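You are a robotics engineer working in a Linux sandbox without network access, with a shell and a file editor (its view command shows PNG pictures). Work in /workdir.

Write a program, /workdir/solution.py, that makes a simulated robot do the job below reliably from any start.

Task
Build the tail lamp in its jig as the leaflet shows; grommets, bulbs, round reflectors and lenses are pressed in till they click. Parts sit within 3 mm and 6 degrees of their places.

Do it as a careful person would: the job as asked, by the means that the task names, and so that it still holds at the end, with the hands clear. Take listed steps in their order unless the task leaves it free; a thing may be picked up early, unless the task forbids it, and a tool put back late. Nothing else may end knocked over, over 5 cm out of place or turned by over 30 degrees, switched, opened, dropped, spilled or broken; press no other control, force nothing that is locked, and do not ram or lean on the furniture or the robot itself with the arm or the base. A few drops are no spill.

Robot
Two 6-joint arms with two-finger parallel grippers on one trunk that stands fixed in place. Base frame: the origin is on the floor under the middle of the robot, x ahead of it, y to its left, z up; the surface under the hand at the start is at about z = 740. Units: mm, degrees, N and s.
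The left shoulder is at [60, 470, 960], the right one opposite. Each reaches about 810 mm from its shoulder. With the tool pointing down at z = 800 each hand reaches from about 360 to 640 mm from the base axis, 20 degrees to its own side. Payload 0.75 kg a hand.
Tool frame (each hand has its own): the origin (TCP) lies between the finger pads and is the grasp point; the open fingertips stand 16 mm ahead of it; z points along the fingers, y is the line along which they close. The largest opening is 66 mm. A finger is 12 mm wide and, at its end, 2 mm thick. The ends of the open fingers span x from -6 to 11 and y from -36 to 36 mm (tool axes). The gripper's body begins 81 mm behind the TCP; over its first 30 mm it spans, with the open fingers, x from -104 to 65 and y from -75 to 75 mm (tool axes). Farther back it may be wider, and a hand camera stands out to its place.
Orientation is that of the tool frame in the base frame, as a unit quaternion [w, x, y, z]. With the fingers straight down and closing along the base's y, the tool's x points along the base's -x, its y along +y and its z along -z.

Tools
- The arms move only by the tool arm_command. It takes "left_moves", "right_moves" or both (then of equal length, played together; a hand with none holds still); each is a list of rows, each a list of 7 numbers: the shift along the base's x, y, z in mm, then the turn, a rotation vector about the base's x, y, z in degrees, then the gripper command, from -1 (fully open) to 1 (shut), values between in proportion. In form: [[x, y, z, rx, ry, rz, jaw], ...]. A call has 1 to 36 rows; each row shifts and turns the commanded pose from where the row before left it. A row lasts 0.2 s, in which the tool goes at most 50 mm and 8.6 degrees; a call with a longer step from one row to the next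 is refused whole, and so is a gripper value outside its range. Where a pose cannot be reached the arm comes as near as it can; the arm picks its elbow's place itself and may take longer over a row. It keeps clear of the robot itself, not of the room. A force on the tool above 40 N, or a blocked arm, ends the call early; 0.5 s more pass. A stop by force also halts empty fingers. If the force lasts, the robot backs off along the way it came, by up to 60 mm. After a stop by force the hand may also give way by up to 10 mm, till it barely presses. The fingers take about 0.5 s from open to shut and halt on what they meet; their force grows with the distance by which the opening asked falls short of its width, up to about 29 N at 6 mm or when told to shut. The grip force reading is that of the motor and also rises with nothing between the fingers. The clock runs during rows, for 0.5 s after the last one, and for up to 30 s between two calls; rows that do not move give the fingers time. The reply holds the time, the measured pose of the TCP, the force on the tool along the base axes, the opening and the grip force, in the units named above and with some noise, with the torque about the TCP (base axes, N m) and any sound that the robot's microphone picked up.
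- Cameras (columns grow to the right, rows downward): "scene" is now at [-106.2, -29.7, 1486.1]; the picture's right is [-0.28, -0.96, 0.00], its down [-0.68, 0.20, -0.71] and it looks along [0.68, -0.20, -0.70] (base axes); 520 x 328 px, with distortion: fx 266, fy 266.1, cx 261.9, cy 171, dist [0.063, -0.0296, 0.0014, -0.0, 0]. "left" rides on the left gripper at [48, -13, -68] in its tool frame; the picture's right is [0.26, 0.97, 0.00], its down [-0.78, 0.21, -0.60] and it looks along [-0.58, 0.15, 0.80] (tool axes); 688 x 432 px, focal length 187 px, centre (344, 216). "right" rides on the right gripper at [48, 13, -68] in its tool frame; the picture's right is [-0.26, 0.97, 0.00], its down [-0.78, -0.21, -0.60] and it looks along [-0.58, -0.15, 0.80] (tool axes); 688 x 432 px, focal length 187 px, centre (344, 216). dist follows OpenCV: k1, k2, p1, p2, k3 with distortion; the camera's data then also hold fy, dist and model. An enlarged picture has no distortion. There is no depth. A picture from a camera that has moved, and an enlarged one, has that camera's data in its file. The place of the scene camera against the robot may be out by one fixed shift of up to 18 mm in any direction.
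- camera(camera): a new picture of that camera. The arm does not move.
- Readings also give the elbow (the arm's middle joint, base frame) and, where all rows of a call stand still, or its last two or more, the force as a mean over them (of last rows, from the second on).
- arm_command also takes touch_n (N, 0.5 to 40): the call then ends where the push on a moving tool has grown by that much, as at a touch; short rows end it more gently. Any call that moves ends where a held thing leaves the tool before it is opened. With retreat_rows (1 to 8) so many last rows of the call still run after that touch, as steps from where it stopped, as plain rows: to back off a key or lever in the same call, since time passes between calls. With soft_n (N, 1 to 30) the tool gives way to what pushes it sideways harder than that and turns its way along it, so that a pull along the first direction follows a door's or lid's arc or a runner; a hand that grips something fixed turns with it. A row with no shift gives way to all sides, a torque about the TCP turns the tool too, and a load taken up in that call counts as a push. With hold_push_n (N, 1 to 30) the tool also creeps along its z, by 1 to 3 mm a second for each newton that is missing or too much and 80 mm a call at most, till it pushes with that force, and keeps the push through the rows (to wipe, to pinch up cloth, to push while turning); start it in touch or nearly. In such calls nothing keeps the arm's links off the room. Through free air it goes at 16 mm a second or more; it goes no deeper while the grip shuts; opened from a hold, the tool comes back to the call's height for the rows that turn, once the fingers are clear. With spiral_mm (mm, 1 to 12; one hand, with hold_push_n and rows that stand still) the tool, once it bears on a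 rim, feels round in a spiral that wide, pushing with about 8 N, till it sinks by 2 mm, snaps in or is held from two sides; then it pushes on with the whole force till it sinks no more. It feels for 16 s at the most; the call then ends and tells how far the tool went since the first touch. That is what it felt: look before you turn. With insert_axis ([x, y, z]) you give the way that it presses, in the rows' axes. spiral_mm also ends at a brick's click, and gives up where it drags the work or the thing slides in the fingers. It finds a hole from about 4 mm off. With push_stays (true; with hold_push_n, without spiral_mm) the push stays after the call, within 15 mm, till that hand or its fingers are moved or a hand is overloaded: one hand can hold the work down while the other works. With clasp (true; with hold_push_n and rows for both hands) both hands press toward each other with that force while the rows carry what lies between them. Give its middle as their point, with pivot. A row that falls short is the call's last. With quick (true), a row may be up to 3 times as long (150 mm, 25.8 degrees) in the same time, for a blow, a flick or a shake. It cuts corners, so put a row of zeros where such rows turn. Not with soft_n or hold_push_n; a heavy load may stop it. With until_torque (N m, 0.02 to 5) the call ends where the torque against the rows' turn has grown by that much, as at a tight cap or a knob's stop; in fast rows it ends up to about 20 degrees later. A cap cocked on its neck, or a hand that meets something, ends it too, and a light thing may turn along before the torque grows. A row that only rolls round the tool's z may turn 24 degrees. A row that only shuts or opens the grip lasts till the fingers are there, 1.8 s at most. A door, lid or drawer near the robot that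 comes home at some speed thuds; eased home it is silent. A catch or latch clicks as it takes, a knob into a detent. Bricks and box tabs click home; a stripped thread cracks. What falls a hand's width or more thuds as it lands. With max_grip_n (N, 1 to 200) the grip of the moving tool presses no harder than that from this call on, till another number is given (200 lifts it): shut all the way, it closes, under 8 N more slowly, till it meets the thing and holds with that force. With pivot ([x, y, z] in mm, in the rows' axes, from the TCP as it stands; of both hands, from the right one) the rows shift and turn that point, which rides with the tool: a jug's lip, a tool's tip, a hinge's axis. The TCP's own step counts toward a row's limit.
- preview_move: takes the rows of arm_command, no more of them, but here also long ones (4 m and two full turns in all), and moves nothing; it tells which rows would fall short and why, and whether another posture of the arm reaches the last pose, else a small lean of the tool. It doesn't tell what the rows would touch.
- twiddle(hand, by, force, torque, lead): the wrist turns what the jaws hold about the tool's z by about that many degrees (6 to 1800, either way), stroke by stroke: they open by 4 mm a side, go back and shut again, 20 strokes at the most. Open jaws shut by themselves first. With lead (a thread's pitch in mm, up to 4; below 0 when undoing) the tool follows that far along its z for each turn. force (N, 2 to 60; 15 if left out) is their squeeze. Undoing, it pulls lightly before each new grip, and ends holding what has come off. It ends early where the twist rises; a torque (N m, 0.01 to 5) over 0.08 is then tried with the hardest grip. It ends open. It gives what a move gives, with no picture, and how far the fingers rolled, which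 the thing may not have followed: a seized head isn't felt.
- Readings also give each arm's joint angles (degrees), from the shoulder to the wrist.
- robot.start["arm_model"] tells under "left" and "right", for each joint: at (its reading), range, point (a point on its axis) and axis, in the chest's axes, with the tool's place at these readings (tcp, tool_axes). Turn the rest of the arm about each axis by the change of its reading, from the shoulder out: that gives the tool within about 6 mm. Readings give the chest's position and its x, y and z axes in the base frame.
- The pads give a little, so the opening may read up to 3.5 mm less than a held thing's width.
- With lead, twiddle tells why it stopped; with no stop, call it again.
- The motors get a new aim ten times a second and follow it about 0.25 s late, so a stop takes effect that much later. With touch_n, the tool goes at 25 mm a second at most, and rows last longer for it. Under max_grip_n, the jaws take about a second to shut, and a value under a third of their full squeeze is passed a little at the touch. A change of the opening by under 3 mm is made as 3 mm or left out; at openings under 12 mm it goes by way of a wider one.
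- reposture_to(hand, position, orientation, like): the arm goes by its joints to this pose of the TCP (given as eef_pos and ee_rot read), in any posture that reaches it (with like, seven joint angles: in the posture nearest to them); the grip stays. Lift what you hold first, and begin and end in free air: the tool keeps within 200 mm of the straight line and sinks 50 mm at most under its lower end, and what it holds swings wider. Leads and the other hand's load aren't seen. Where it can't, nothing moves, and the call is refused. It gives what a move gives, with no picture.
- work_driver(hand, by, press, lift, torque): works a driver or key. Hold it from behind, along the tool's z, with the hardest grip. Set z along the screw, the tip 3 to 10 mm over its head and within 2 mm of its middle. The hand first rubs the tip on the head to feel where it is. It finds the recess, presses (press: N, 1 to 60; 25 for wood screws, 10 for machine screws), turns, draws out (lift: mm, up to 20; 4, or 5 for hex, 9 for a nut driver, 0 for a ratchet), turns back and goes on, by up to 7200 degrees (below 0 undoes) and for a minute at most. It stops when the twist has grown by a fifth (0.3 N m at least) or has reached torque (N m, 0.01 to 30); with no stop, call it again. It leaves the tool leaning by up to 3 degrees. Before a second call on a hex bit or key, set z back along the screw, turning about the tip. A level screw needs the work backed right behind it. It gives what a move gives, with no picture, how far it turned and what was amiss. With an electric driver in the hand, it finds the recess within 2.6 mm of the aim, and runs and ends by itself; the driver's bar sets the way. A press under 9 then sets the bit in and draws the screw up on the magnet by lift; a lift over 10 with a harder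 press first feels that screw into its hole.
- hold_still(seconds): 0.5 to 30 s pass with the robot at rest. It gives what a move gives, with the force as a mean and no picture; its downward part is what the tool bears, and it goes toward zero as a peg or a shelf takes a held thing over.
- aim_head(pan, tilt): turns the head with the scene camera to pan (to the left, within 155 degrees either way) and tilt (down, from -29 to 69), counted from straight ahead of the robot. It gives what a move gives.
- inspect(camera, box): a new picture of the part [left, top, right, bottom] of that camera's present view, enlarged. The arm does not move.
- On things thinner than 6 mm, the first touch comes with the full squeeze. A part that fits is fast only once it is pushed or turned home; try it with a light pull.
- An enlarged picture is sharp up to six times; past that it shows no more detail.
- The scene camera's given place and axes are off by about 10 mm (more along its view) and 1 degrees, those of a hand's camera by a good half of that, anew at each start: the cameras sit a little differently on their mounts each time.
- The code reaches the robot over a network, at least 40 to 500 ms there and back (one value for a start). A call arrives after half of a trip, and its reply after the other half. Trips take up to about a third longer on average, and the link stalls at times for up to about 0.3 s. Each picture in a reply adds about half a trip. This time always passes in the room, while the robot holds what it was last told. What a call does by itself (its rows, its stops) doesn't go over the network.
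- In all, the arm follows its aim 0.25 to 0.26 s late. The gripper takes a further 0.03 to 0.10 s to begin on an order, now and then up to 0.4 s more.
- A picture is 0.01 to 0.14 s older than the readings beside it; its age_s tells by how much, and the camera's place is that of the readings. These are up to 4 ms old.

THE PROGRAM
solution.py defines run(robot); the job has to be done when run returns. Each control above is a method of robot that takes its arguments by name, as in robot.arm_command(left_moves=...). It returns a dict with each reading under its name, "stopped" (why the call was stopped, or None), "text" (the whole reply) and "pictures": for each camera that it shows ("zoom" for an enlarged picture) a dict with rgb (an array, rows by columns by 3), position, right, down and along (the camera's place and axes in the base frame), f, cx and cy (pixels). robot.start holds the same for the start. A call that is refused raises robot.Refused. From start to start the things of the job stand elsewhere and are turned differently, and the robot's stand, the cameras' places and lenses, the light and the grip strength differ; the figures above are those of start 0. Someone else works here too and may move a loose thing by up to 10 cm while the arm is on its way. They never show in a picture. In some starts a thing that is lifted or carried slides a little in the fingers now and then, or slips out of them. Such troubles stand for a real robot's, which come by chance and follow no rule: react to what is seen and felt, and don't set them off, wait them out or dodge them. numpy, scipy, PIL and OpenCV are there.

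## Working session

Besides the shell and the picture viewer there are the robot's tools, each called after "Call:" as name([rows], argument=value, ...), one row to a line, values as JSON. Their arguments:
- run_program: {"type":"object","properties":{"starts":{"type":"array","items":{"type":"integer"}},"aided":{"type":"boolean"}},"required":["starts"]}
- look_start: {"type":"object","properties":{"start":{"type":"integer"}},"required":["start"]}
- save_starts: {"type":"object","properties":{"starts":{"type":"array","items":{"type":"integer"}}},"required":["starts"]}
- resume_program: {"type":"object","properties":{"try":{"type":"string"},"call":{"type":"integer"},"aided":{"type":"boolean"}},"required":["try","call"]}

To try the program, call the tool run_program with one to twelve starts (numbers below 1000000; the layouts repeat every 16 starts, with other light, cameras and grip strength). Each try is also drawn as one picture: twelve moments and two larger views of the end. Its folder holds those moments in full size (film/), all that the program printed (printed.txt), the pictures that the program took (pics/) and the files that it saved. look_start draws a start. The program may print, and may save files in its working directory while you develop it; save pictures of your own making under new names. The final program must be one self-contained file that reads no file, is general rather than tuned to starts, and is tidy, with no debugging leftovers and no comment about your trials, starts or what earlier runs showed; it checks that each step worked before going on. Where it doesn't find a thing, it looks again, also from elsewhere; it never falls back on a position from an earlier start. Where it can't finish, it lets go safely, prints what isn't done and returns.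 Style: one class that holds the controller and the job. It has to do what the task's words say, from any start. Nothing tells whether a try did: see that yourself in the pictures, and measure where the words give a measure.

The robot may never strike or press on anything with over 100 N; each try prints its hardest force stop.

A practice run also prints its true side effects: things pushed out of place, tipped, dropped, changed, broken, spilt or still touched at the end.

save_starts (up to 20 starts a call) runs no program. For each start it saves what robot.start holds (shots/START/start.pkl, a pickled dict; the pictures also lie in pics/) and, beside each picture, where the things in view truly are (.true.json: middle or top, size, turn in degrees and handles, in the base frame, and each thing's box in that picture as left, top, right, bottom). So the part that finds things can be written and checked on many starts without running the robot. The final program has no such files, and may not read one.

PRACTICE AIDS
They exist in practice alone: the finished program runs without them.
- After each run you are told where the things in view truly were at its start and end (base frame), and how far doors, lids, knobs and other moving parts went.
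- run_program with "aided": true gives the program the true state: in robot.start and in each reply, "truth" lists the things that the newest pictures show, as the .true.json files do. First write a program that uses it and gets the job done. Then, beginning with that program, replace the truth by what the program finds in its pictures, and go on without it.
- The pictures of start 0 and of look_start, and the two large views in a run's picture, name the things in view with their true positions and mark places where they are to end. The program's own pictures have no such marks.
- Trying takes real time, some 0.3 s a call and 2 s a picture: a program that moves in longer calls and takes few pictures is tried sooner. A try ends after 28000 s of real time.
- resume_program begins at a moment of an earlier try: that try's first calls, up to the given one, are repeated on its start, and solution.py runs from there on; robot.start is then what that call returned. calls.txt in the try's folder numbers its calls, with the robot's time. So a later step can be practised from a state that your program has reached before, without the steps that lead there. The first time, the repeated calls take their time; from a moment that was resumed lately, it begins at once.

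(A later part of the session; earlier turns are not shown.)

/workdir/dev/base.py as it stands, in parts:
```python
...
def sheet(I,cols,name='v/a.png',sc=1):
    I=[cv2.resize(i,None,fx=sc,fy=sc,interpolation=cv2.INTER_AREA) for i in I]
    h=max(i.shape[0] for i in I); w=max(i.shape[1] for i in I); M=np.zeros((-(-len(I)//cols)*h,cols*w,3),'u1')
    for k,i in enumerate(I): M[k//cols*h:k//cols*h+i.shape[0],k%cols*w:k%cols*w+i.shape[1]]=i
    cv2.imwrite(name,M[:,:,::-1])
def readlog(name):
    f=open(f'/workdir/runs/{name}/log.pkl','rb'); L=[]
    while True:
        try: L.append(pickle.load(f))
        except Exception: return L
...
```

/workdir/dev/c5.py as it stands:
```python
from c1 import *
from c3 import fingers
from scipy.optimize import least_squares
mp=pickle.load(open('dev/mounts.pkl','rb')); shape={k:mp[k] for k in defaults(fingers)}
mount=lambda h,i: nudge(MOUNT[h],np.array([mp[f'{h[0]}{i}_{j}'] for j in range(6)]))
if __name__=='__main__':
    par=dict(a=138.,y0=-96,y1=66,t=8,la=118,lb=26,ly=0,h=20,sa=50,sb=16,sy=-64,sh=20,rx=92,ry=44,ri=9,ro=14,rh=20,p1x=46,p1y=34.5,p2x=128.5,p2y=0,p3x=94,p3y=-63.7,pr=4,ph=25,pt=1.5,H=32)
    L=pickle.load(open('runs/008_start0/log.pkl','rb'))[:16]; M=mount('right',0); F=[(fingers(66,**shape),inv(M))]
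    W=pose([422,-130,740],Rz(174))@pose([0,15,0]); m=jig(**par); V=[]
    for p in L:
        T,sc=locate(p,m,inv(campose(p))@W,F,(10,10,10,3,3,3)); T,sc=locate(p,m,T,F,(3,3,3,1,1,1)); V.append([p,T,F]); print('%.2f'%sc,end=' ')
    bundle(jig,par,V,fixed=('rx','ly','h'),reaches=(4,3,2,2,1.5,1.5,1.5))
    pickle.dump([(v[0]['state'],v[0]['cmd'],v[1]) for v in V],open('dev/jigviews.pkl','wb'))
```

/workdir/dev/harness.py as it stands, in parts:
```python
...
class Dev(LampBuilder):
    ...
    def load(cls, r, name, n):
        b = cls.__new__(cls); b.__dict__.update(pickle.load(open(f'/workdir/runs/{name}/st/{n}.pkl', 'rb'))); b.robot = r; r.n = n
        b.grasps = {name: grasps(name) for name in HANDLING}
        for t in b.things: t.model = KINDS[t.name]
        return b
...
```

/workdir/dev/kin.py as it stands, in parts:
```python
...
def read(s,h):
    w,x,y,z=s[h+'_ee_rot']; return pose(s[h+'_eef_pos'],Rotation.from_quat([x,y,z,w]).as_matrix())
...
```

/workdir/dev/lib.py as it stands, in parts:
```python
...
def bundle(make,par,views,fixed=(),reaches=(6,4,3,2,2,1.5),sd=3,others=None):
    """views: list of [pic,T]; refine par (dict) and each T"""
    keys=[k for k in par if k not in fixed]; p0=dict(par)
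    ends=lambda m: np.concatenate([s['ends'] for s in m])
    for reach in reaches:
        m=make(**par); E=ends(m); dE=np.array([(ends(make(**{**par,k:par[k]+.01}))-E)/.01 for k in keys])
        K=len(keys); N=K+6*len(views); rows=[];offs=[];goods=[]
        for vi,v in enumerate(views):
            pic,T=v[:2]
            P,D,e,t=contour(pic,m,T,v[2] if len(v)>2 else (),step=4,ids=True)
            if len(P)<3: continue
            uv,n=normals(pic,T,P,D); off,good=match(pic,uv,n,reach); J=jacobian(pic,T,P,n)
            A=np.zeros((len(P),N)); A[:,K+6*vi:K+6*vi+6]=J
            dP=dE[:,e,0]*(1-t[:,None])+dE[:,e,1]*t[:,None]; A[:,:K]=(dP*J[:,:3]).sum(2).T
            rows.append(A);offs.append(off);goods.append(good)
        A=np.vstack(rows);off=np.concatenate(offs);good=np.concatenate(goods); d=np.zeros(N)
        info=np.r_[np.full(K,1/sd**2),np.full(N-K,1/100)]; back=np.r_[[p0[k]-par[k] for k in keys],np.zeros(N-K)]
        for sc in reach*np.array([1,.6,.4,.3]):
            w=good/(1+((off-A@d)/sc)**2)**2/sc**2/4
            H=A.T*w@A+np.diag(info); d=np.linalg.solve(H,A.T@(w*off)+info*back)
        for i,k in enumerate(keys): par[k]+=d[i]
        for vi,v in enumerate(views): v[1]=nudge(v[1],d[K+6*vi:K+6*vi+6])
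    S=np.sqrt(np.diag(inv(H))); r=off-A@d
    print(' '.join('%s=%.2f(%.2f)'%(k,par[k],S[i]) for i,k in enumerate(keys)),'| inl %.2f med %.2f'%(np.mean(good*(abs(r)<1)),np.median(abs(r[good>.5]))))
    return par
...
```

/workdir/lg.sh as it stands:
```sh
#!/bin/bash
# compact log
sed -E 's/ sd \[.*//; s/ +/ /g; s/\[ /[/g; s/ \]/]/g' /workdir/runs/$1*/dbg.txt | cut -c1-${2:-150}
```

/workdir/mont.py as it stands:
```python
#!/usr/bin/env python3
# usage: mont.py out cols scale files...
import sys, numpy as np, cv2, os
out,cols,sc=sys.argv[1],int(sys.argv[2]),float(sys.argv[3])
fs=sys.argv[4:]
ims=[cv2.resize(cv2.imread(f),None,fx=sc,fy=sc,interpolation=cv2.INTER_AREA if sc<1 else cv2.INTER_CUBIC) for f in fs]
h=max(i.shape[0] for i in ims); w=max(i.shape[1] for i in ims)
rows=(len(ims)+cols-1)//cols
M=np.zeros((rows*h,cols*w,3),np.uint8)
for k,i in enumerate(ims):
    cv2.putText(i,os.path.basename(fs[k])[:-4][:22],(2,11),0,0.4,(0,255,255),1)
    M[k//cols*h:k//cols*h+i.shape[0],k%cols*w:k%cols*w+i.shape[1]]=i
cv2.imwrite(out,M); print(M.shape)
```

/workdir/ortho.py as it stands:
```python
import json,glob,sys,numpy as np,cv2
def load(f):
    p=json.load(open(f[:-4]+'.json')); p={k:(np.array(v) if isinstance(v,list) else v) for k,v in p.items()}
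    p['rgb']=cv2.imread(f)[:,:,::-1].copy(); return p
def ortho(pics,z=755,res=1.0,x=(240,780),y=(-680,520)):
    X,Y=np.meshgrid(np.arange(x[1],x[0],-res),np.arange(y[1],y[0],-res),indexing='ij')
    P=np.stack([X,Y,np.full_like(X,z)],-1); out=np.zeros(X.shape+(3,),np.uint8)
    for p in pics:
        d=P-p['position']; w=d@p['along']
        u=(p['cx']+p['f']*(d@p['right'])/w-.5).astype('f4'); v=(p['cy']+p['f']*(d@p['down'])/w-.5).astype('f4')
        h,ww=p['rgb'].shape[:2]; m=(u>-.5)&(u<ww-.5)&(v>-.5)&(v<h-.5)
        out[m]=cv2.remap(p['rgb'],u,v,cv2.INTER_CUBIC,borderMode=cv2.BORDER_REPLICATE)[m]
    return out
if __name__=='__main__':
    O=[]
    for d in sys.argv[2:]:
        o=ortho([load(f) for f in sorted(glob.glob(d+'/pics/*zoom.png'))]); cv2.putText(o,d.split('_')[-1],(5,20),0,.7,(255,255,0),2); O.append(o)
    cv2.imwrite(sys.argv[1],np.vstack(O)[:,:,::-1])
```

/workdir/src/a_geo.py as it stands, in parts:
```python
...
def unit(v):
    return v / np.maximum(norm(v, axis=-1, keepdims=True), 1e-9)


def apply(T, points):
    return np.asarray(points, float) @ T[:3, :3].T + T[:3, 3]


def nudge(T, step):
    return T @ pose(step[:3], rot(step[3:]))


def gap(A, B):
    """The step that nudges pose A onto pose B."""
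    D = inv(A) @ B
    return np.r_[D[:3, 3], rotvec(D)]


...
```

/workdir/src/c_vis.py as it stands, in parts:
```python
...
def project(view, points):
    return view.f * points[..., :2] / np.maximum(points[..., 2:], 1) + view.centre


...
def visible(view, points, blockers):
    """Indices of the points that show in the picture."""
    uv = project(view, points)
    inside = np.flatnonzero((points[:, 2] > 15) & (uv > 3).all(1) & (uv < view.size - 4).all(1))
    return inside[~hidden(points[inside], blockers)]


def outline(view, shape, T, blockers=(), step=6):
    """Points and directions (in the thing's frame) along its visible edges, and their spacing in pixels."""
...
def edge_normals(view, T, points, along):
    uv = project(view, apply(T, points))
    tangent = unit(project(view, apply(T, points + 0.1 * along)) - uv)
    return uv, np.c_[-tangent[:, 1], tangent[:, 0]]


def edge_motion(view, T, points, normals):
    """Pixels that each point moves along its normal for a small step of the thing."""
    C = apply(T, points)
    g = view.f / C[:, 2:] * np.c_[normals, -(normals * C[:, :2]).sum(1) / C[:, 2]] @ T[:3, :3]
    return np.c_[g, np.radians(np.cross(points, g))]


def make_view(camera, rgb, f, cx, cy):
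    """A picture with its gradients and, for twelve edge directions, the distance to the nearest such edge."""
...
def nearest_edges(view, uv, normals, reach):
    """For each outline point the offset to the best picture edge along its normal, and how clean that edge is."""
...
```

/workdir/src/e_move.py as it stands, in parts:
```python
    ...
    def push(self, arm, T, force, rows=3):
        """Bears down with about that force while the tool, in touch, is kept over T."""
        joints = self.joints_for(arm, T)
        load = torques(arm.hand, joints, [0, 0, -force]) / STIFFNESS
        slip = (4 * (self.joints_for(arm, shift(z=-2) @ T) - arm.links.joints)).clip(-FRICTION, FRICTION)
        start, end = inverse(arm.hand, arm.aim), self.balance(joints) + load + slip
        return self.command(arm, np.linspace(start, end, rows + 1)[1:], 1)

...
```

```bash
cd /workdir && ./lg.sh 019 | grep -v "see.*housing\|tray"; cd runs/019_start10/o; ../../../mont.py /workdir/v/a.png 4 0.62 $(ls *.jpg | grep -v "survey\|housing\|tray" | head -24)
```

```text
PLAN white bulb 0.9209832004971678 right False
 rec 210 white bulb sc 0.55 m 0.52 lean 1 moved [-2.1 0.9 0.]
white bulb est-true [2.1 4. -0.1] yaw 154.8/-25.0 tilt 0.9/0
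PLAN 0.9226927825174345 right False
 see 212 white bulb sc 0.63 innov [-0.3 3.3 -1.6 2.4 0.1 4.1]
 took 215 pinch [489. -314.9 777.8] F [-0.8, -0.2, 2.8] open 18.4 32.6
 see 219 white bulb sc 0.63 innov [0.7 2.2 0.9 3.8 0.1 -2.1]
 see 221 white bulb sc 0.62 innov [-0.2 -0.1 0.9 1.4 0.6 -1.2]
 low 221 off [-0.3 2.3 18.1] ang 0.8 F [-5. -6. 1.] op 18.4 
STATE 221 t=372
 hover 224 off [-0.3 0.6 15.7] ang 0.2 F [-5. -4. 0.] op 18.4 
 p3 225 off [-0.3 1.3 8.2] ang 0.7 F [1. 4. 2.] op 18.4 
 p5 226 off [-0.3 1.4 4.9] ang 0.6 F [-4. -3. 2.] op 18.4 
 F8 227 off [-0. 0.9 3.8] ang 0.7 F [3. 4. 8.] op 18.4 
 F12 228 off [0.1 0.4 3.4] ang 1.0 F [-3. 0. 14.] op 18.2 
 !! 229 None ['heard: snap']
 F16 229 off [0.6 -0.8 2.3] ang 1.9 F [-0. 3. 20.] op 18.2 C
 see 231 white bulb sc 0.64 innov [-0.4 1.5 0.4 2.8 1.2 -3.5]
 seen 231 off [-0. 1.9 1.3] ang 1.6 F [-2. -2. -3.] op 18.2 C
 see 235 white bulb sc 0.77 innov [0. 0.6 -0.5 1.9 0.6 -3.5]
 end 235 off [-0.2 1.5 2.4] ang 3.4 F [0. -1. -3.] op 26.1 C
white bulb est-true [1.1 4.2 0.] yaw -1.0/-179.0 tilt 3.4/0
STATE 235 t=388
PLAN reflector 1.2838746663884033 left False
 rec 238 reflector sc 0.80 m 0.93 lean 0 moved [-1. 0.9 0.2]
reflector est-true [0.4 3.8 -1.2] yaw -2.7/32.0 tilt 0.5/0
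PLAN 1.3203494767570036 left False
 see 240 reflector sc 0.90 innov [0.1 -5.5 -1.5 0.1 0.3 -0.1]
 took 245 pinch [341.7 434.8 755.8] F [-0.2, 0.3, -0.4] open 36.5 32.5
 see 248 reflector sc 0.83 innov [0.8 -0. 0.8 -0.5 -0.5 4.9]
 see 254 reflector sc 0.86 innov [-0. 0.1 0.1 -0.1 0.1 0.]
 low 254 off [0.1 -0.7 16.2] ang 0.4 F [-4. 7. 1.] op 36.5 
STATE 254 t=428
 hover 257 off [0.8 -0.4 11.7] ang 0.3 F [3. -5. -2.] op 36.5 
 p3 258 off [-0.3 0.7 6.7] ang 0.3 F [0. 0. 7.] op 36.5 
 p5 259 off [-0.3 0.7 6.6] ang 0.3 F [4. -4. 7.] op 36.5 
 p5 260 off [-0.2 0.6 6.5] ang 0.1 F [4. -6. 8.] op 36.5 
 hover 261 off [-0.3 -0.8 10.6] ang 0.2 F [-2. 2. -2.] op 36.5 
 p3 262 off [-0.4 0.6 6.4] ang 0.1 F [1. -3. 6.] op 36.5 
 p5 263 off [-0.2 0.6 6.4] ang 0.1 F [-6. 8. 6.] op 36.5 
 p5 264 off [-0.2 0.6 6.4] ang 0.1 F [-1. 1. 6.] op 36.5 
 hover 267 off [-0.1 1.9 7.9] ang 0.4 F [3. -5. -2.] op 36.5 
 p3 268 off [0.7 -0.1 7.4] ang 0.1 F [-0. 0. 1.] op 36.5 
 p5 269 off [-0.3 0.7 6.3] ang 0.1 F [3. -4. 10.] op 36.5 
 p5 270 off [-0.2 0.5 6.4] ang 0.5 F [-6. 11. 6.] op 36.5 
 hover 273 off [-0.5 0.9 8.9] ang 0.4 F [4. -9. -2.] op 36.5 
 p3 274 off [-0.8 1.2 6.3] ang 0.1 F [5. -7. 5.] op 36.5 
 p5 275 off [-0.8 1.2 6.2] ang 0.4 F [-6. 8. 4.] op 36.5 
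 p5 276 off [-0.2 0.7 6.] ang 0.2 F [1. -2. 7.] op 36.5 
 hover 279 off [0.1 -0.3 11.6] ang 0.2 F [0. -2. 0.] op 36.5 
 p3 280 off [-0.3 1.2 6.] ang 0.1 F [-2. 4. 3.] op 36.5 
 p5 281 off [-0.5 1.6 6.] ang 0.3 F [-2. 5. 5.] op 36.5 
 p5 282 off [-0.5 1.5 6.] ang 0.3 F [-6. 9. 4.] op 36.5 
 hover 283 off [-0.2 -0.7 12.5] ang 0.4 F [4. -6. -3.] op 36.5 
 p3 284 off [-0.1 2. 6.1] ang 0.6 F [-5. 8. 2.] op 36.5 
 p5 285 off [0.1 1.5 6.] ang 0.5 F [2. -2. 8.] op 36.5 
 p5 286 off [-0.1 1.6 6.] ang 0.5 F [4. -6. 4.] op 36.5 
 F8 287 off [-0.1 1.6 6.] ang 0.3 F [4. -6. 10.] op 36.5 
 F12 288 off [-0.3 2. 6.] ang 0.6 F [-4. 4. 11.] op 36.5 
 F16 289 off [-0.2 2.2 6.1] ang 0.7 F [-1. 2. 16.] op 36.5 
 F20 290 off [-0.3 2.3 6.1] ang 0.7 F [-0. -2. 20.] op 36.5 
 F24 291 off [-0.5 3. 6.3] ang 0.9 F [2. -4. 24.] op 36.5 
 F28 292 off [-0.6 3.4 6.1] ang 1.1 F [3. -8. 27.] op 36.5 
 see 294 reflector sc 0.86 innov [-0.1 0. 0.2 -0.2 0.3 -3.6]
 seen 294 off [-1.1 2.4 8.2] ang 0.7 F [-4. 6. -1.] op 36.5 
 see 298 reflector sc 0.17 innov [-1.5 -1.2 -5.1 -3.7 3.3 -3.9]
 end 298 off [-1.2 2.5 11.9] ang 0.7 F [0. -1. -4.] op 46.4 
reflector est-true [-2.5 -2.2 3.] yaw 39.0/89.0 tilt 0.9/53
STATE 298 t=483
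PLAN amber lens 0.13121953900521727 left False
 see 300 amber lens sc 0.81 innov [0.6 -0.2 -1. -1. -0.1 -0.4]
amber lens est-true [1.9 2.7 -1.8] yaw 10.9/-170.0 tilt 1.6/0
PLAN 0.12944153701836614 left False
 see 302 amber lens sc 0.83 innov [-0.4 0.6 0.2 -0.3 -1. -0.2]
 took 307 pinch [404.4 218.7 772.2] F [-1.2, 0.6, -1.0] open 54.7 33.1
 see 310 amber lens sc 0.74 innov [0.6 0.5 1.9 1.1 -2.2 0.3]
 see 314 amber lens sc 0.73 innov [-0.1 -0.1 0.2 -0.3 0. -0.]
 low 314 off [-0.5 0.7 13.4] ang 0.3 F [1. -1. 2.] op 54.7 
STATE 314 t=503
 hover 317 off [-0.5 -0.2 11.1] ang 0.2 F [-3. 8. 0.] op 54.7 
 p3 318 off [-0.6 0.9 1.5] ang 0.3 F [3. -3. 2.] op 54.7 
 p5 319 off [-0.2 0.4 0.7] ang 0.7 F [-3. 8. 6.] op 54.7 
 F8 320 off [-0.2 0.4 0.4] ang 0.7 F [0. 0. 14.] op 54.7 
 F12 321 off [-0.4 0.4 0.2] ang 1.0 F [0. 4. 16.] op 54.7 
 F16 322 off [-0.7 0.4 0.1] ang 1.9 F [2. 2. 20.] op 54.7 
 !! 323 None ['heard: snap']
 F20 323 off [-1.4 0. -1.6] ang 2.5 F [5. 0. 22.] op 55.1 C
 see 325 amber lens sc 0.72 innov [1.3 0.6 1. 1.6 -2.8 -0.3]
 seen 325 off [0.3 0.5 -1.4] ang 1.0 F [2. -1. -0.] op 55.1 C
 see 329 amber lens sc 0.93 innov [-0.1 -0.4 0.3 -0.7 0.4 -0.4]
 end 329 off [-0.2 0.1 -0.4] ang 0.6 F [0. -1. -2.] op 61.9 C
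amber lens est-true [1.9 2.9 -1.8] yaw -0.1/180.0 tilt 0.3/0
STATE 329 t=521
PLAN red lens 1.088181427252768 left False
 see 331 red lens sc 0.72 innov [0.6 2. 1.3 -1.3 -0.7 0.6]
red lens est-true [1.3 2.5 -1.2] yaw 91.9/-89.0 tilt 1.3/0
PLAN 1.0796581186784544 left False
 see 333 red lens sc 0.80 innov [-3.3 -1.4 -0.9 -0.6 -0.1 -0.3]
 took 339 pinch [410.4 323.4 772.2] F [-0.4, 0.6, -0.2] open 55.1 32.2
 see 342 red lens sc 0.65 innov [2.8 -1.2 2.3 1.4 -0.1 0.2]
 see 345 red lens sc 0.63 innov [1.5 0.4 0.3 -0.8 -0.1 -0.3]
 low 345 off [-0.8 -0.3 12.9] ang 0.2 F [2. -4. -0.] op 55.1 
STATE 345 t=550
 hover 348 off [-1.2 0.6 5.1] ang 0.3 F [6. -11. -2.] op 55.1 
 p3 349 off [-0.6 0.6 2.6] ang 0.7 F [0. 1. 2.] op 55.1 
 p5 350 off [-0.3 0.3 1.5] ang 1.6 F [0. 0. 9.] op 55.1 
 F8 351 off [-0.2 0.4 1.6] ang 2.1 F [6. -6. 7.] op 55.1 
 F12 352 off [-0.9 0.2 1.5] ang 3.3 F [-1. 9. 15.] op 55.1 
 F16 353 off [-1.8 0.7 0.6] ang 4.6 F [10. -6. 12.] op 55.1 
 !! 354 None ['heard: snap']
 F20 354 off [-1.7 0.2 -0.5] ang 5.3 F [4. 7. 22.] op 55.1 C
 see 356 red lens sc 0.68 innov [-1.2 0. -0.3 -1.5 4. -1.2]
 seen 356 off [-1.1 0.1 -0.9] ang 2.4 F [-5. 10. -3.] op 55.1 C
 see 360 red lens sc 0.91 innov [-1. -0.7 0.5 -1.8 1.1 -0.3]
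 end 360 off [-0.3 0.2 0.2] ang 0.9 F [-1. 1. -1.] op 62.1 C
red lens est-true [1.9 3.2 -1.2] yaw 179.7/0.0 tilt 0.6/0
STATE 360 t=568
(1608, 1708, 3)
```

View /workdir/v/a.png

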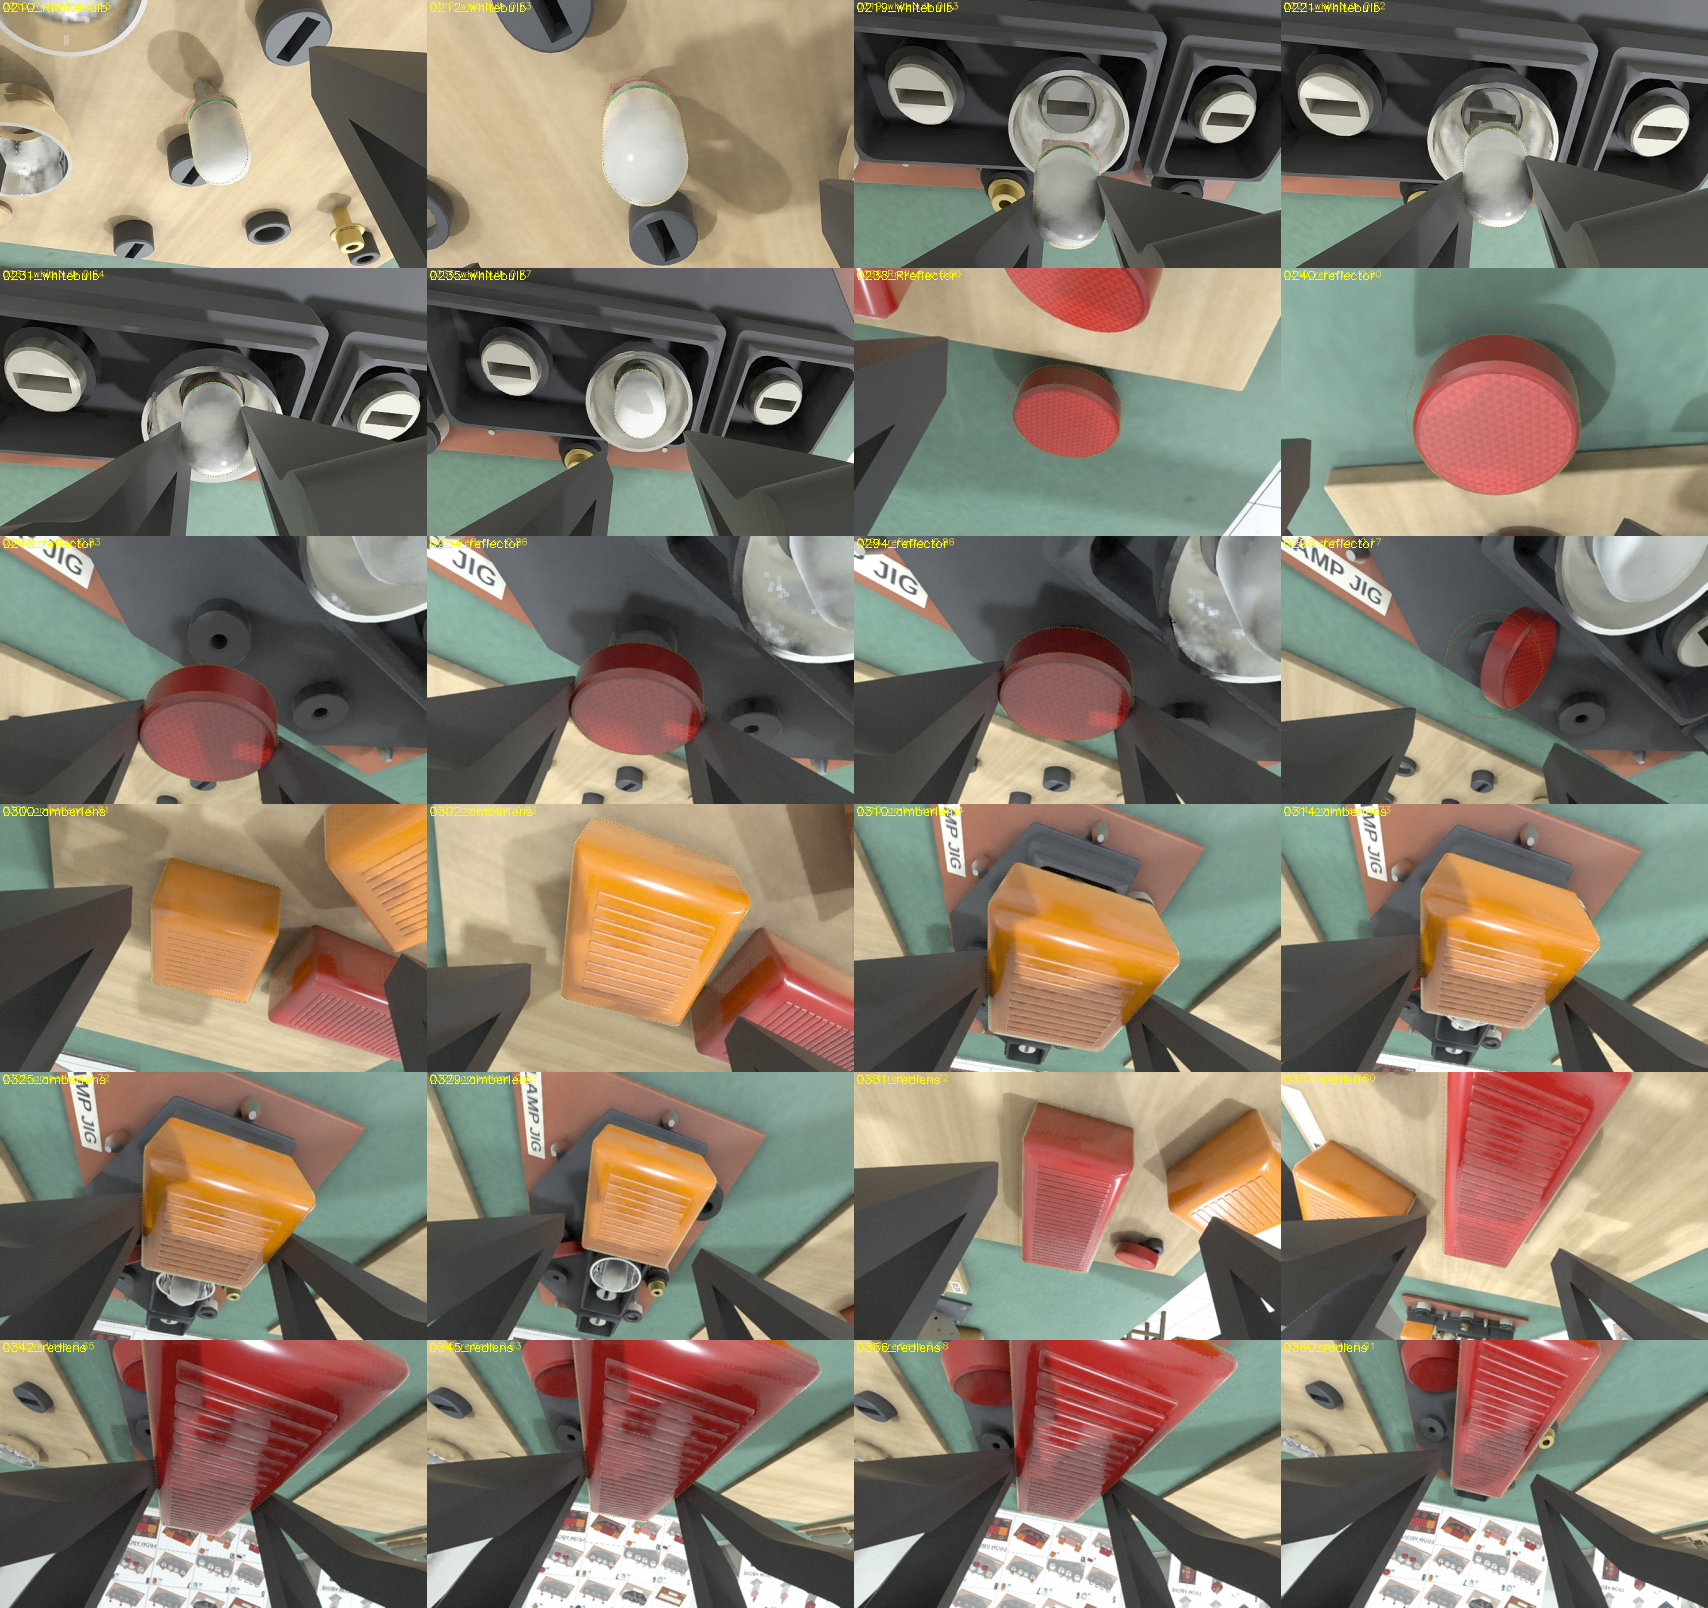

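```bash
cd /workdir
python3 - <<'EOF'
exec(open('dev/base.py').read())
L=readlog('019_start10'); seen={}
for n,k,a in L:
    for t in a.get('truth') or []: seen[t['name']]=t
for t in seen.values(): print({k:v for k,v in t.items() if k in('name','size')})
EOF
ls runs/019_start10/pics | head -50 | tr '\n' ' '; cd runs/019_start10/o; ../../../mont.py /workdir/v/a.png 2 1.3 0219_whitebulb.jpg 0212_whitebulb.jpg 0248_reflector.jpg 0302_amberlens.jpg
```

```text
{'name': 'lamp jig', 'size': [276.0, 162.0, 32.0]}
{'name': 'lamp housing', 'size': [248.0, 144.0, 30.0]}
{'name': 'reflector bowl', 'size': [42.0, 42.0, 26.0]}
{'name': 'steel collar', 'size': [18.0, 18.0, 24.0]}
{'name': 'amber bulb', 'size': [20.0, 20.0, 42.0]}
{'name': 'white bulb', 'size': [20.0, 20.0, 42.0]}
{'name': 'amber lens', 'size': [58.0, 56.0, 36.0]}
{'name': 'red lens', 'size': [116.0, 56.0, 36.0]}
{'name': 'round reflector', 'size': [38.0, 38.0, 18.0]}
{'name': 'rubber grommet', 'size': [22.0, 22.0, 16.0]}
243_zoom.json 243_zoom.png 245_zoom.json 245_zoom.png 247_zoom.json 247_zoom.png 255_zoom.json 255_zoom.png 257_zoom.json 257_zoom.png 267_zoom.json 267_zoom.png 272_zoom.json 272_zoom.png 275_zoom.json 275_zoom.png 278_zoom.json 278_zoom.png 286_zoom.json 286_zoom.png 292_zoom.json 292_zoom.png 335_zoom.json 335_zoom.png 339_zoom.json 339_zoom.png 341_zoom.json 341_zoom.png 343_zoom.json 343_zoom.png 351_zoom.json 351_zoom.png 355_zoom.json 355_zoom.png 367_zoom.json 367_zoom.png 371_zoom.json 371_zoom.png 373_zoom.json 373_zoom.png 376_zoom.json 376_zoom.png 385_zoom.json 385_zoom.png 388_zoom.json 388_zoom.png 400_zoom.json 400_zoom.png 404_zoom.json 404_zoom.png (1124, 1788, 3)
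```

View /workdir/v/a.png

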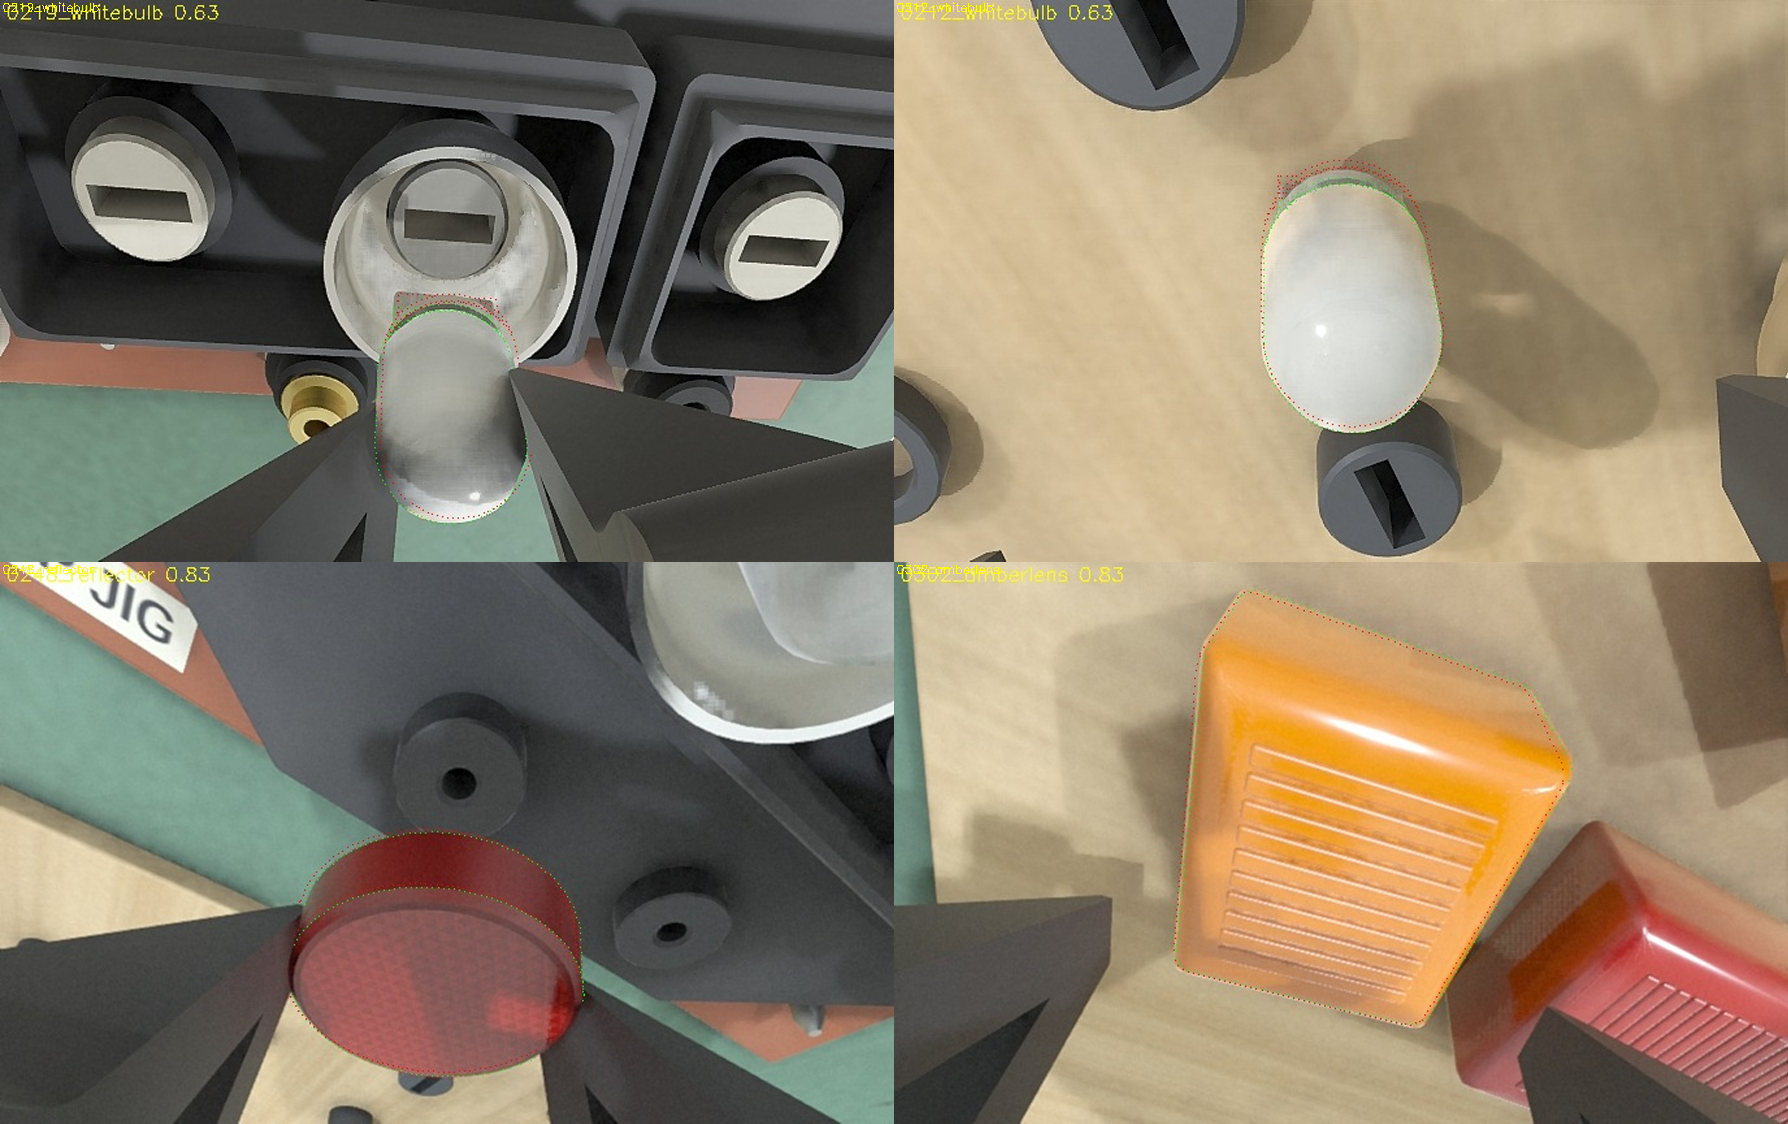

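```bash
cd /workdir && ls runs/019_start10; cat dev/c7.py | cut -c1-220; sed -n 1,200p dev/lib.py | grep -n "^def " 
```

```text
calls.txt
dbg.txt
film
film.png
log.pkl
o
pics
printed.txt
solution.py
st
from c5 import *
def collar(rs=4,c=.8,zf=14.5,rf=9,zg=16,rh=6.5,H=24,rb=3): return [lathe([(rb,0),(rs-c,0),(rs,c),(rs,zf),(rf,zf),(rf,zg),(rh,zg),(rh,H),(rb,H),(rb,0)],n=32)]
def grommet(r0=6.5,z0=2,rn=8,zf=9,rh=11,zc=15,rt=9.5,H=16.5,rb=4.2): return [lathe([(rb,0),(r0,0),(rn,z0),(rn,zf),(rh,zf),(rh,zc),(rt,H),(rb,H),(rb,0)],n=32)]
def bowl(ri=10.5,rn=12.5,zn=7,r1=17.5,r2=20,r3=20.8,R=21,Ri=19.5,H=26,zi=8): return [lathe([(ri,0),(rn,0),(rn,zn),(r1,11),(r2,16),(r3,20),(R,H),(Ri,H),(r3-1.5,20),(r2-1.5,16.5),(r1-1.3,12),(ri,zi),(ri,0)],n=32)]
def bulb(a=8,b=2.5,zw=13,rb=9.5,zb=15,R=10,zd=32,H=42,c=.8): return [frame([(0,0,0),(a-c,b-c,0),(a,b,c),(a,b,zw)]),lathe([(0,zw),(rb,zw),(R,zb)]+[(R*np.cos(t),zd+(H-zd)*np.sin(t)) for t in np.linspace(0,np.pi/2,7)],n=32)
def refl(rp=2.5,r0=1.5,c=1.5,zp=8,R=20,H=18): return [lathe([(0,0),(r0,0),(rp,c),(rp,zp),(R,zp),(R,H),(0,H)],n=48)]
if __name__=='__main__':
  Ls={i:pickle.load(open(f'runs/009_start{i}/log.pkl','rb')) for i in (0,3,10)}
  I=[]
  for make,fixed,items in ((collar,['H'],[(0,'collar',0,12),(0,'collarL',107,12)]),(grommet,['rh'],[(0,'grommet',0,8)]),(bowl,['R'],[(0,'bowl',0,13),(10,'bowlL',66,13)]),(bulb,['H'],[(0,'bulb',0,21),(3,'bulbL',90,21)]),(
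    par=defaults(make); m=make(); V=[]
    for st,tag,tilt,hc in items:
        for p in Ls[st]:
            if p['tag']!=tag: continue
            h=p['cam']; M=mount(h,st); F=[(fingers(66,**shape),inv(M))]; R=read(p['state'],h)
            if st==0: R=pose([2,1.3,-2])@fk(h,ik(h,R)+[-0.85,-0.12,0.28,1.32,0.95,3.97])
            C=R@M; s=3 if st==0 and tag!='grommet' else 9; res=[]
            yaws={'bulb':[80],'collar':[0],'grommet':[0],'bowl':[0],'reflU':[0]}.get(tag,range(0,360,20))
            for y in yaws:
                W=pose(p['P'],Rz(y)@Rx(tilt))@pose([0,0,-hc]); T0=inv(C)@W
                if len(contour(p,m,T0,F)[0])<.6*len(contour(p,m,T0)[0])+5: continue
                T,sc=locate(p,m,T0,F,(s,s,s,*([6]*3 if tilt else [.5]*3))); res.append((sc,y,T))
            if not res: continue
            sc,y,T=max(res,key=lambda r:r[0]); print(tag,'%.2f'%sc,y,end='; ')
            if sc>.35: V.append([p,T,F,C,tag])
    print(); bundle(make,par,V,fixed=fixed,sd=1); m=make(**par)
    for v in V: W=v[3]@v[1]; print('  ',v[4],W[:3,3].round(1),W[:3,2],end='')
    print()
    for v in (V[0],V[len(V)//2],V[-1]):
        u=project(v[0],apply(v[1],[0,0,12])).astype(int); im=draw(dict(v[0],rgb=(255*(v[0]['rgb']/255)**.7).astype('u1')),[(m,v[1])],step=2.5); im=cv2.copyMakeBorder(im,150,150,150,150,0); I.append(im[u[1]:u[1]+300,u[0]:
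  sheet(I,5)
6:def bundle(make,par,views,fixed=(),reaches=(6,4,3,2,2,1.5),sd=3,others=None):
31:def survey(i):
34:def truthpose(t): return pose([*t['centre'][:2],t['foot_top_z'][0]],Rz(t['yaw']))
35:def gbundle(scene,par,nviews,prior,reaches=(6,4,3,2,2,1.5),show=None,dep=None,mean=None):
58:def defaults(f): return {k:float(v.default) for k,v in inspect.signature(f).parameters.items() if v.default is not v.empty}
59:def jac(h,q):
64:def plot(series,size=(420,300),title=''):
```

```bash
cd /workdir && cat > dev/replay.py <<'EOF'
# replay(run, hook): re-executes a run's own solution.py on its logged replies; hook(globals) may patch it
import tempfile
class Done(BaseException): pass
def replay(run,hook=None,upto=None,src=None):
    d=glob.glob(f'/workdir/runs/{run}*')[0]; L=readlog(os.path.basename(d)); pics=sorted(glob.glob(d+'/pics/*.png'),key=lambda f:int(os.path.basename(f).split('_')[0]))
    need=sum(len(a['pictures']) for n,k,a in L[1:]); pics=pics[len(pics)-need:]
    class Fake:
        start=L[0][2]; i=0
        def __getattr__(s,name):
            def call(**k):
                s.i+=1
                if s.i>=len(L) or (upto and s.i>upto): raise Done
                n,k0,a=L[s.i]
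                if n!=name: print('diverged at',s.i,n,name); raise Done
                a=dict(a,pictures={c:dict(p,rgb=cv2.imread(pics.pop(0))[:,:,::-1].copy()) for c,p in a['pictures'].items()}); return a
            return call
    for p in L[0][2]['pictures'].values(): p['rgb']=np.zeros((432,688,3),'u1')
    os.makedirs('/tmp/rp',exist_ok=True); t=tempfile.mkdtemp(dir='/tmp/rp'); os.chdir(t); G={'__name__':'sol'}; exec(compile(open(src or d+'/solution.py').read(),src or d+'/solution.py','exec'),G)
    if hook: hook(G)
    try: G['run'](Fake())
    except Done: pass
    os.chdir('/workdir'); return t
EOF
cat > dev/t11.py <<'EOF'
exec(open('dev/base.py').read()); exec(open('dev/replay.py').read())
for run in sys.argv[1:]:
    V=[]
    def hook(G):
        G['overlay']=lambda view,items,name: V.append(dict(run=run,name=name,rgb=cv2.imencode('.png',view.rgb)[1],f=view.f,c=view.centre+.5,T0=items[0][1],T=items[1][1],blk=items[1][2]))
    replay(run,hook); pickle.dump(V,open(f'v/views{run}.pkl','wb')); print(run,len(V))
EOF
python3 dev/t11.py 016 017 & python3 dev/t11.py 018 019; wait; ls -la v/views*
```

```text
018 26
019 44
016 24
017 30
-rw-r--r-- 1 agent agent 12304812 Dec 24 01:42 v/views016.pkl
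-rw-r--r-- 1 agent agent 12534575 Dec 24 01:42 v/views017.pkl
-rw-r--r-- 1 agent agent 11485800 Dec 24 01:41 v/views018.pkl
-rw-r--r-- 1 agent agent 20070383 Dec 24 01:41 v/views019.pkl
```

```bash
cd /workdir && cat > dev/fitlib.py <<'EOF'
exec(open('dev/base.py').read())
import inspect
def views(key,runs=('016','017','018','019')):
    out=[]
    for r in runs:
        for v in pickle.load(open(f'v/views{r}.pkl','rb')):
            if key in v['name']:
                w=make_view(None,cv2.imdecode(v['rgb'],1),v['f'],*v['c']); w.T=v['T']; w.T0=v['T0']; w.blk=v['blk']; w.name=v['name']; out.append(w)
    return out
def crops(V,centre,radius,size=330,shape=None,gamma=.75):
    I=[]
    for v in V:
        c=apply(v.T,centre); u=project(v,c); r=radius*v.f/c[2]; k=size/2/r
        im=cv2.warpAffine((255*(v.rgb/255)**gamma).astype('u1'),np.array([[k,0,size/2-k*u[0]],[0,k,size/2-k*u[1]]]),(size,size),flags=cv2.INTER_CUBIC)
        if shape:
            P=outline(v,shape,v.T,v.blk,step=4/k)[0]; q=((project(v,apply(v.T,P))-u)*k+size/2+.5).astype(int); q=q[((q>=0)&(q<size)).all(1)]; im[q[:,1],q[:,0]]=(0,255,0)
        I.append(im)
    return I
def tagged(view,shape,T,blk,step=4):
    eye=inv(T)[:3,3]; idx=[]; o=0
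    for s in shape:
        facing=(((eye-s.quads[:,0])*s.normals).sum(1)>0)[s.sides]; idx.append(o+np.flatnonzero((facing[:,0]!=facing[:,1])|(facing[:,0]&s.sharp))); o+=len(s.ends)
    idx=np.concatenate(idx); ends=np.concatenate([s.ends for s in shape])[idx]; E=apply(T,ends); L=norm(unit(E[:,0])-unit(E[:,1]),axis=1)*view.f+1e-6; tot=np.cumsum(L); at=np.arange(step/2,tot[-1],step); i=np.searchsorted(tot,at); t=(1-(tot[i]-at)/L[i])[:,None]
    P=ends[i,0]*(1-t)+ends[i,1]*t; s=visible(view,apply(T,P),[*blk,(shape,T)]); return idx[i][s],t[s],P[s],unit(ends[i,1]-ends[i,0])[s]
def bundle(make,V,fixed=(),reaches=(6,5,4,3,3,2,2),sd=.7,par=None,hold=None):
    par=par or {k:float(v.default) for k,v in inspect.signature(make).parameters.items()}; names=[k for k in par if k not in fixed]; p0=np.array([par[k] for k in names]); n=len(names)
    for reach in reaches:
        m=make(**par); E0=np.concatenate([s.ends for s in m]); dE=[(np.concatenate([s.ends for s in make(**{**par,k:par[k]+.01})])-E0)/.01 for k in names]; rows=[]
        for j,v in enumerate(V):
            i,t,P,D=tagged(v,m,v.T,v.blk)
            if len(P)<10: continue
            uv,nn=edge_normals(v,v.T,P,D); off,good=nearest_edges(v,uv,nn,reach); Jp=edge_motion(v,v.T,P,nn); J=np.zeros((len(P),n+6*len(V))); J[:,n+6*j:n+6*j+6]=Jp
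            for a,d in enumerate(dE): J[:,a]=((d[i,0]*(1-t)+d[i,1]*t)*Jp[:,:3]).sum(1)
            rows.append((J,off,good))
        J,off,good=(np.concatenate(x) for x in zip(*rows)); pw=np.tile(1/np.square(hold) if hold else [.02]*6,len(V)); pri=np.diag(np.r_[[1/sd**2]*n,pw]); back=np.r_[p0-[par[k] for k in names],np.concatenate([gap(v.T,v.T0)*(hold is not None) for v in V])]; x=0*back
        for sc in reach*np.array([1,.6,.4,.35]):
            w=good/(1+((off-J@x)/sc)**2)**2/10; A=J.T*w@J+pri; x=np.linalg.solve(A,J.T@(w*off)+pri@back)
        for k,d in zip(names,x): par[k]+=d
        for j,v in enumerate(V): v.T=nudge(v.T,x[n+6*j:n+6*j+6])
    s=np.sqrt(np.diag(inv(A))); r=off-J@x; print(' '.join('%s=%.2f(%.2f)'%(k,par[k],e) for k,e in zip(names,s)),'| good %.2f rms %.2f'%(good.mean(),np.sqrt((w*r*r).sum()/w.sum()))); return par
EOF
cat > dev/t12.py <<'EOF'
exec(open('dev/fitlib.py').read())
I=crops(views('bulb')[:3],[0,0,21],26,420)+crops(views('reflector')[:3],[0,0,12],24,420)+crops([v for v in views('grommet') if 'Rg' in v.name or '0077' in v.name],[0,0,8],15,420,gamma=.4)
import pickle
for st,tag in ((3,'bulbL'),(3,'reflU')):
    for p in [p for p in pickle.load(open(f'runs/009_start{st}/log.pkl','rb')) if p['tag']==tag][:2 if tag=='bulbL' else 1]: I.append(cv2.resize(p['rgb'][66:366,194:494],(420,420),interpolation=cv2.INTER_CUBIC))
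sheet(I,4)
EOF
python3 dev/t12.py
```

```text
(no output)
```

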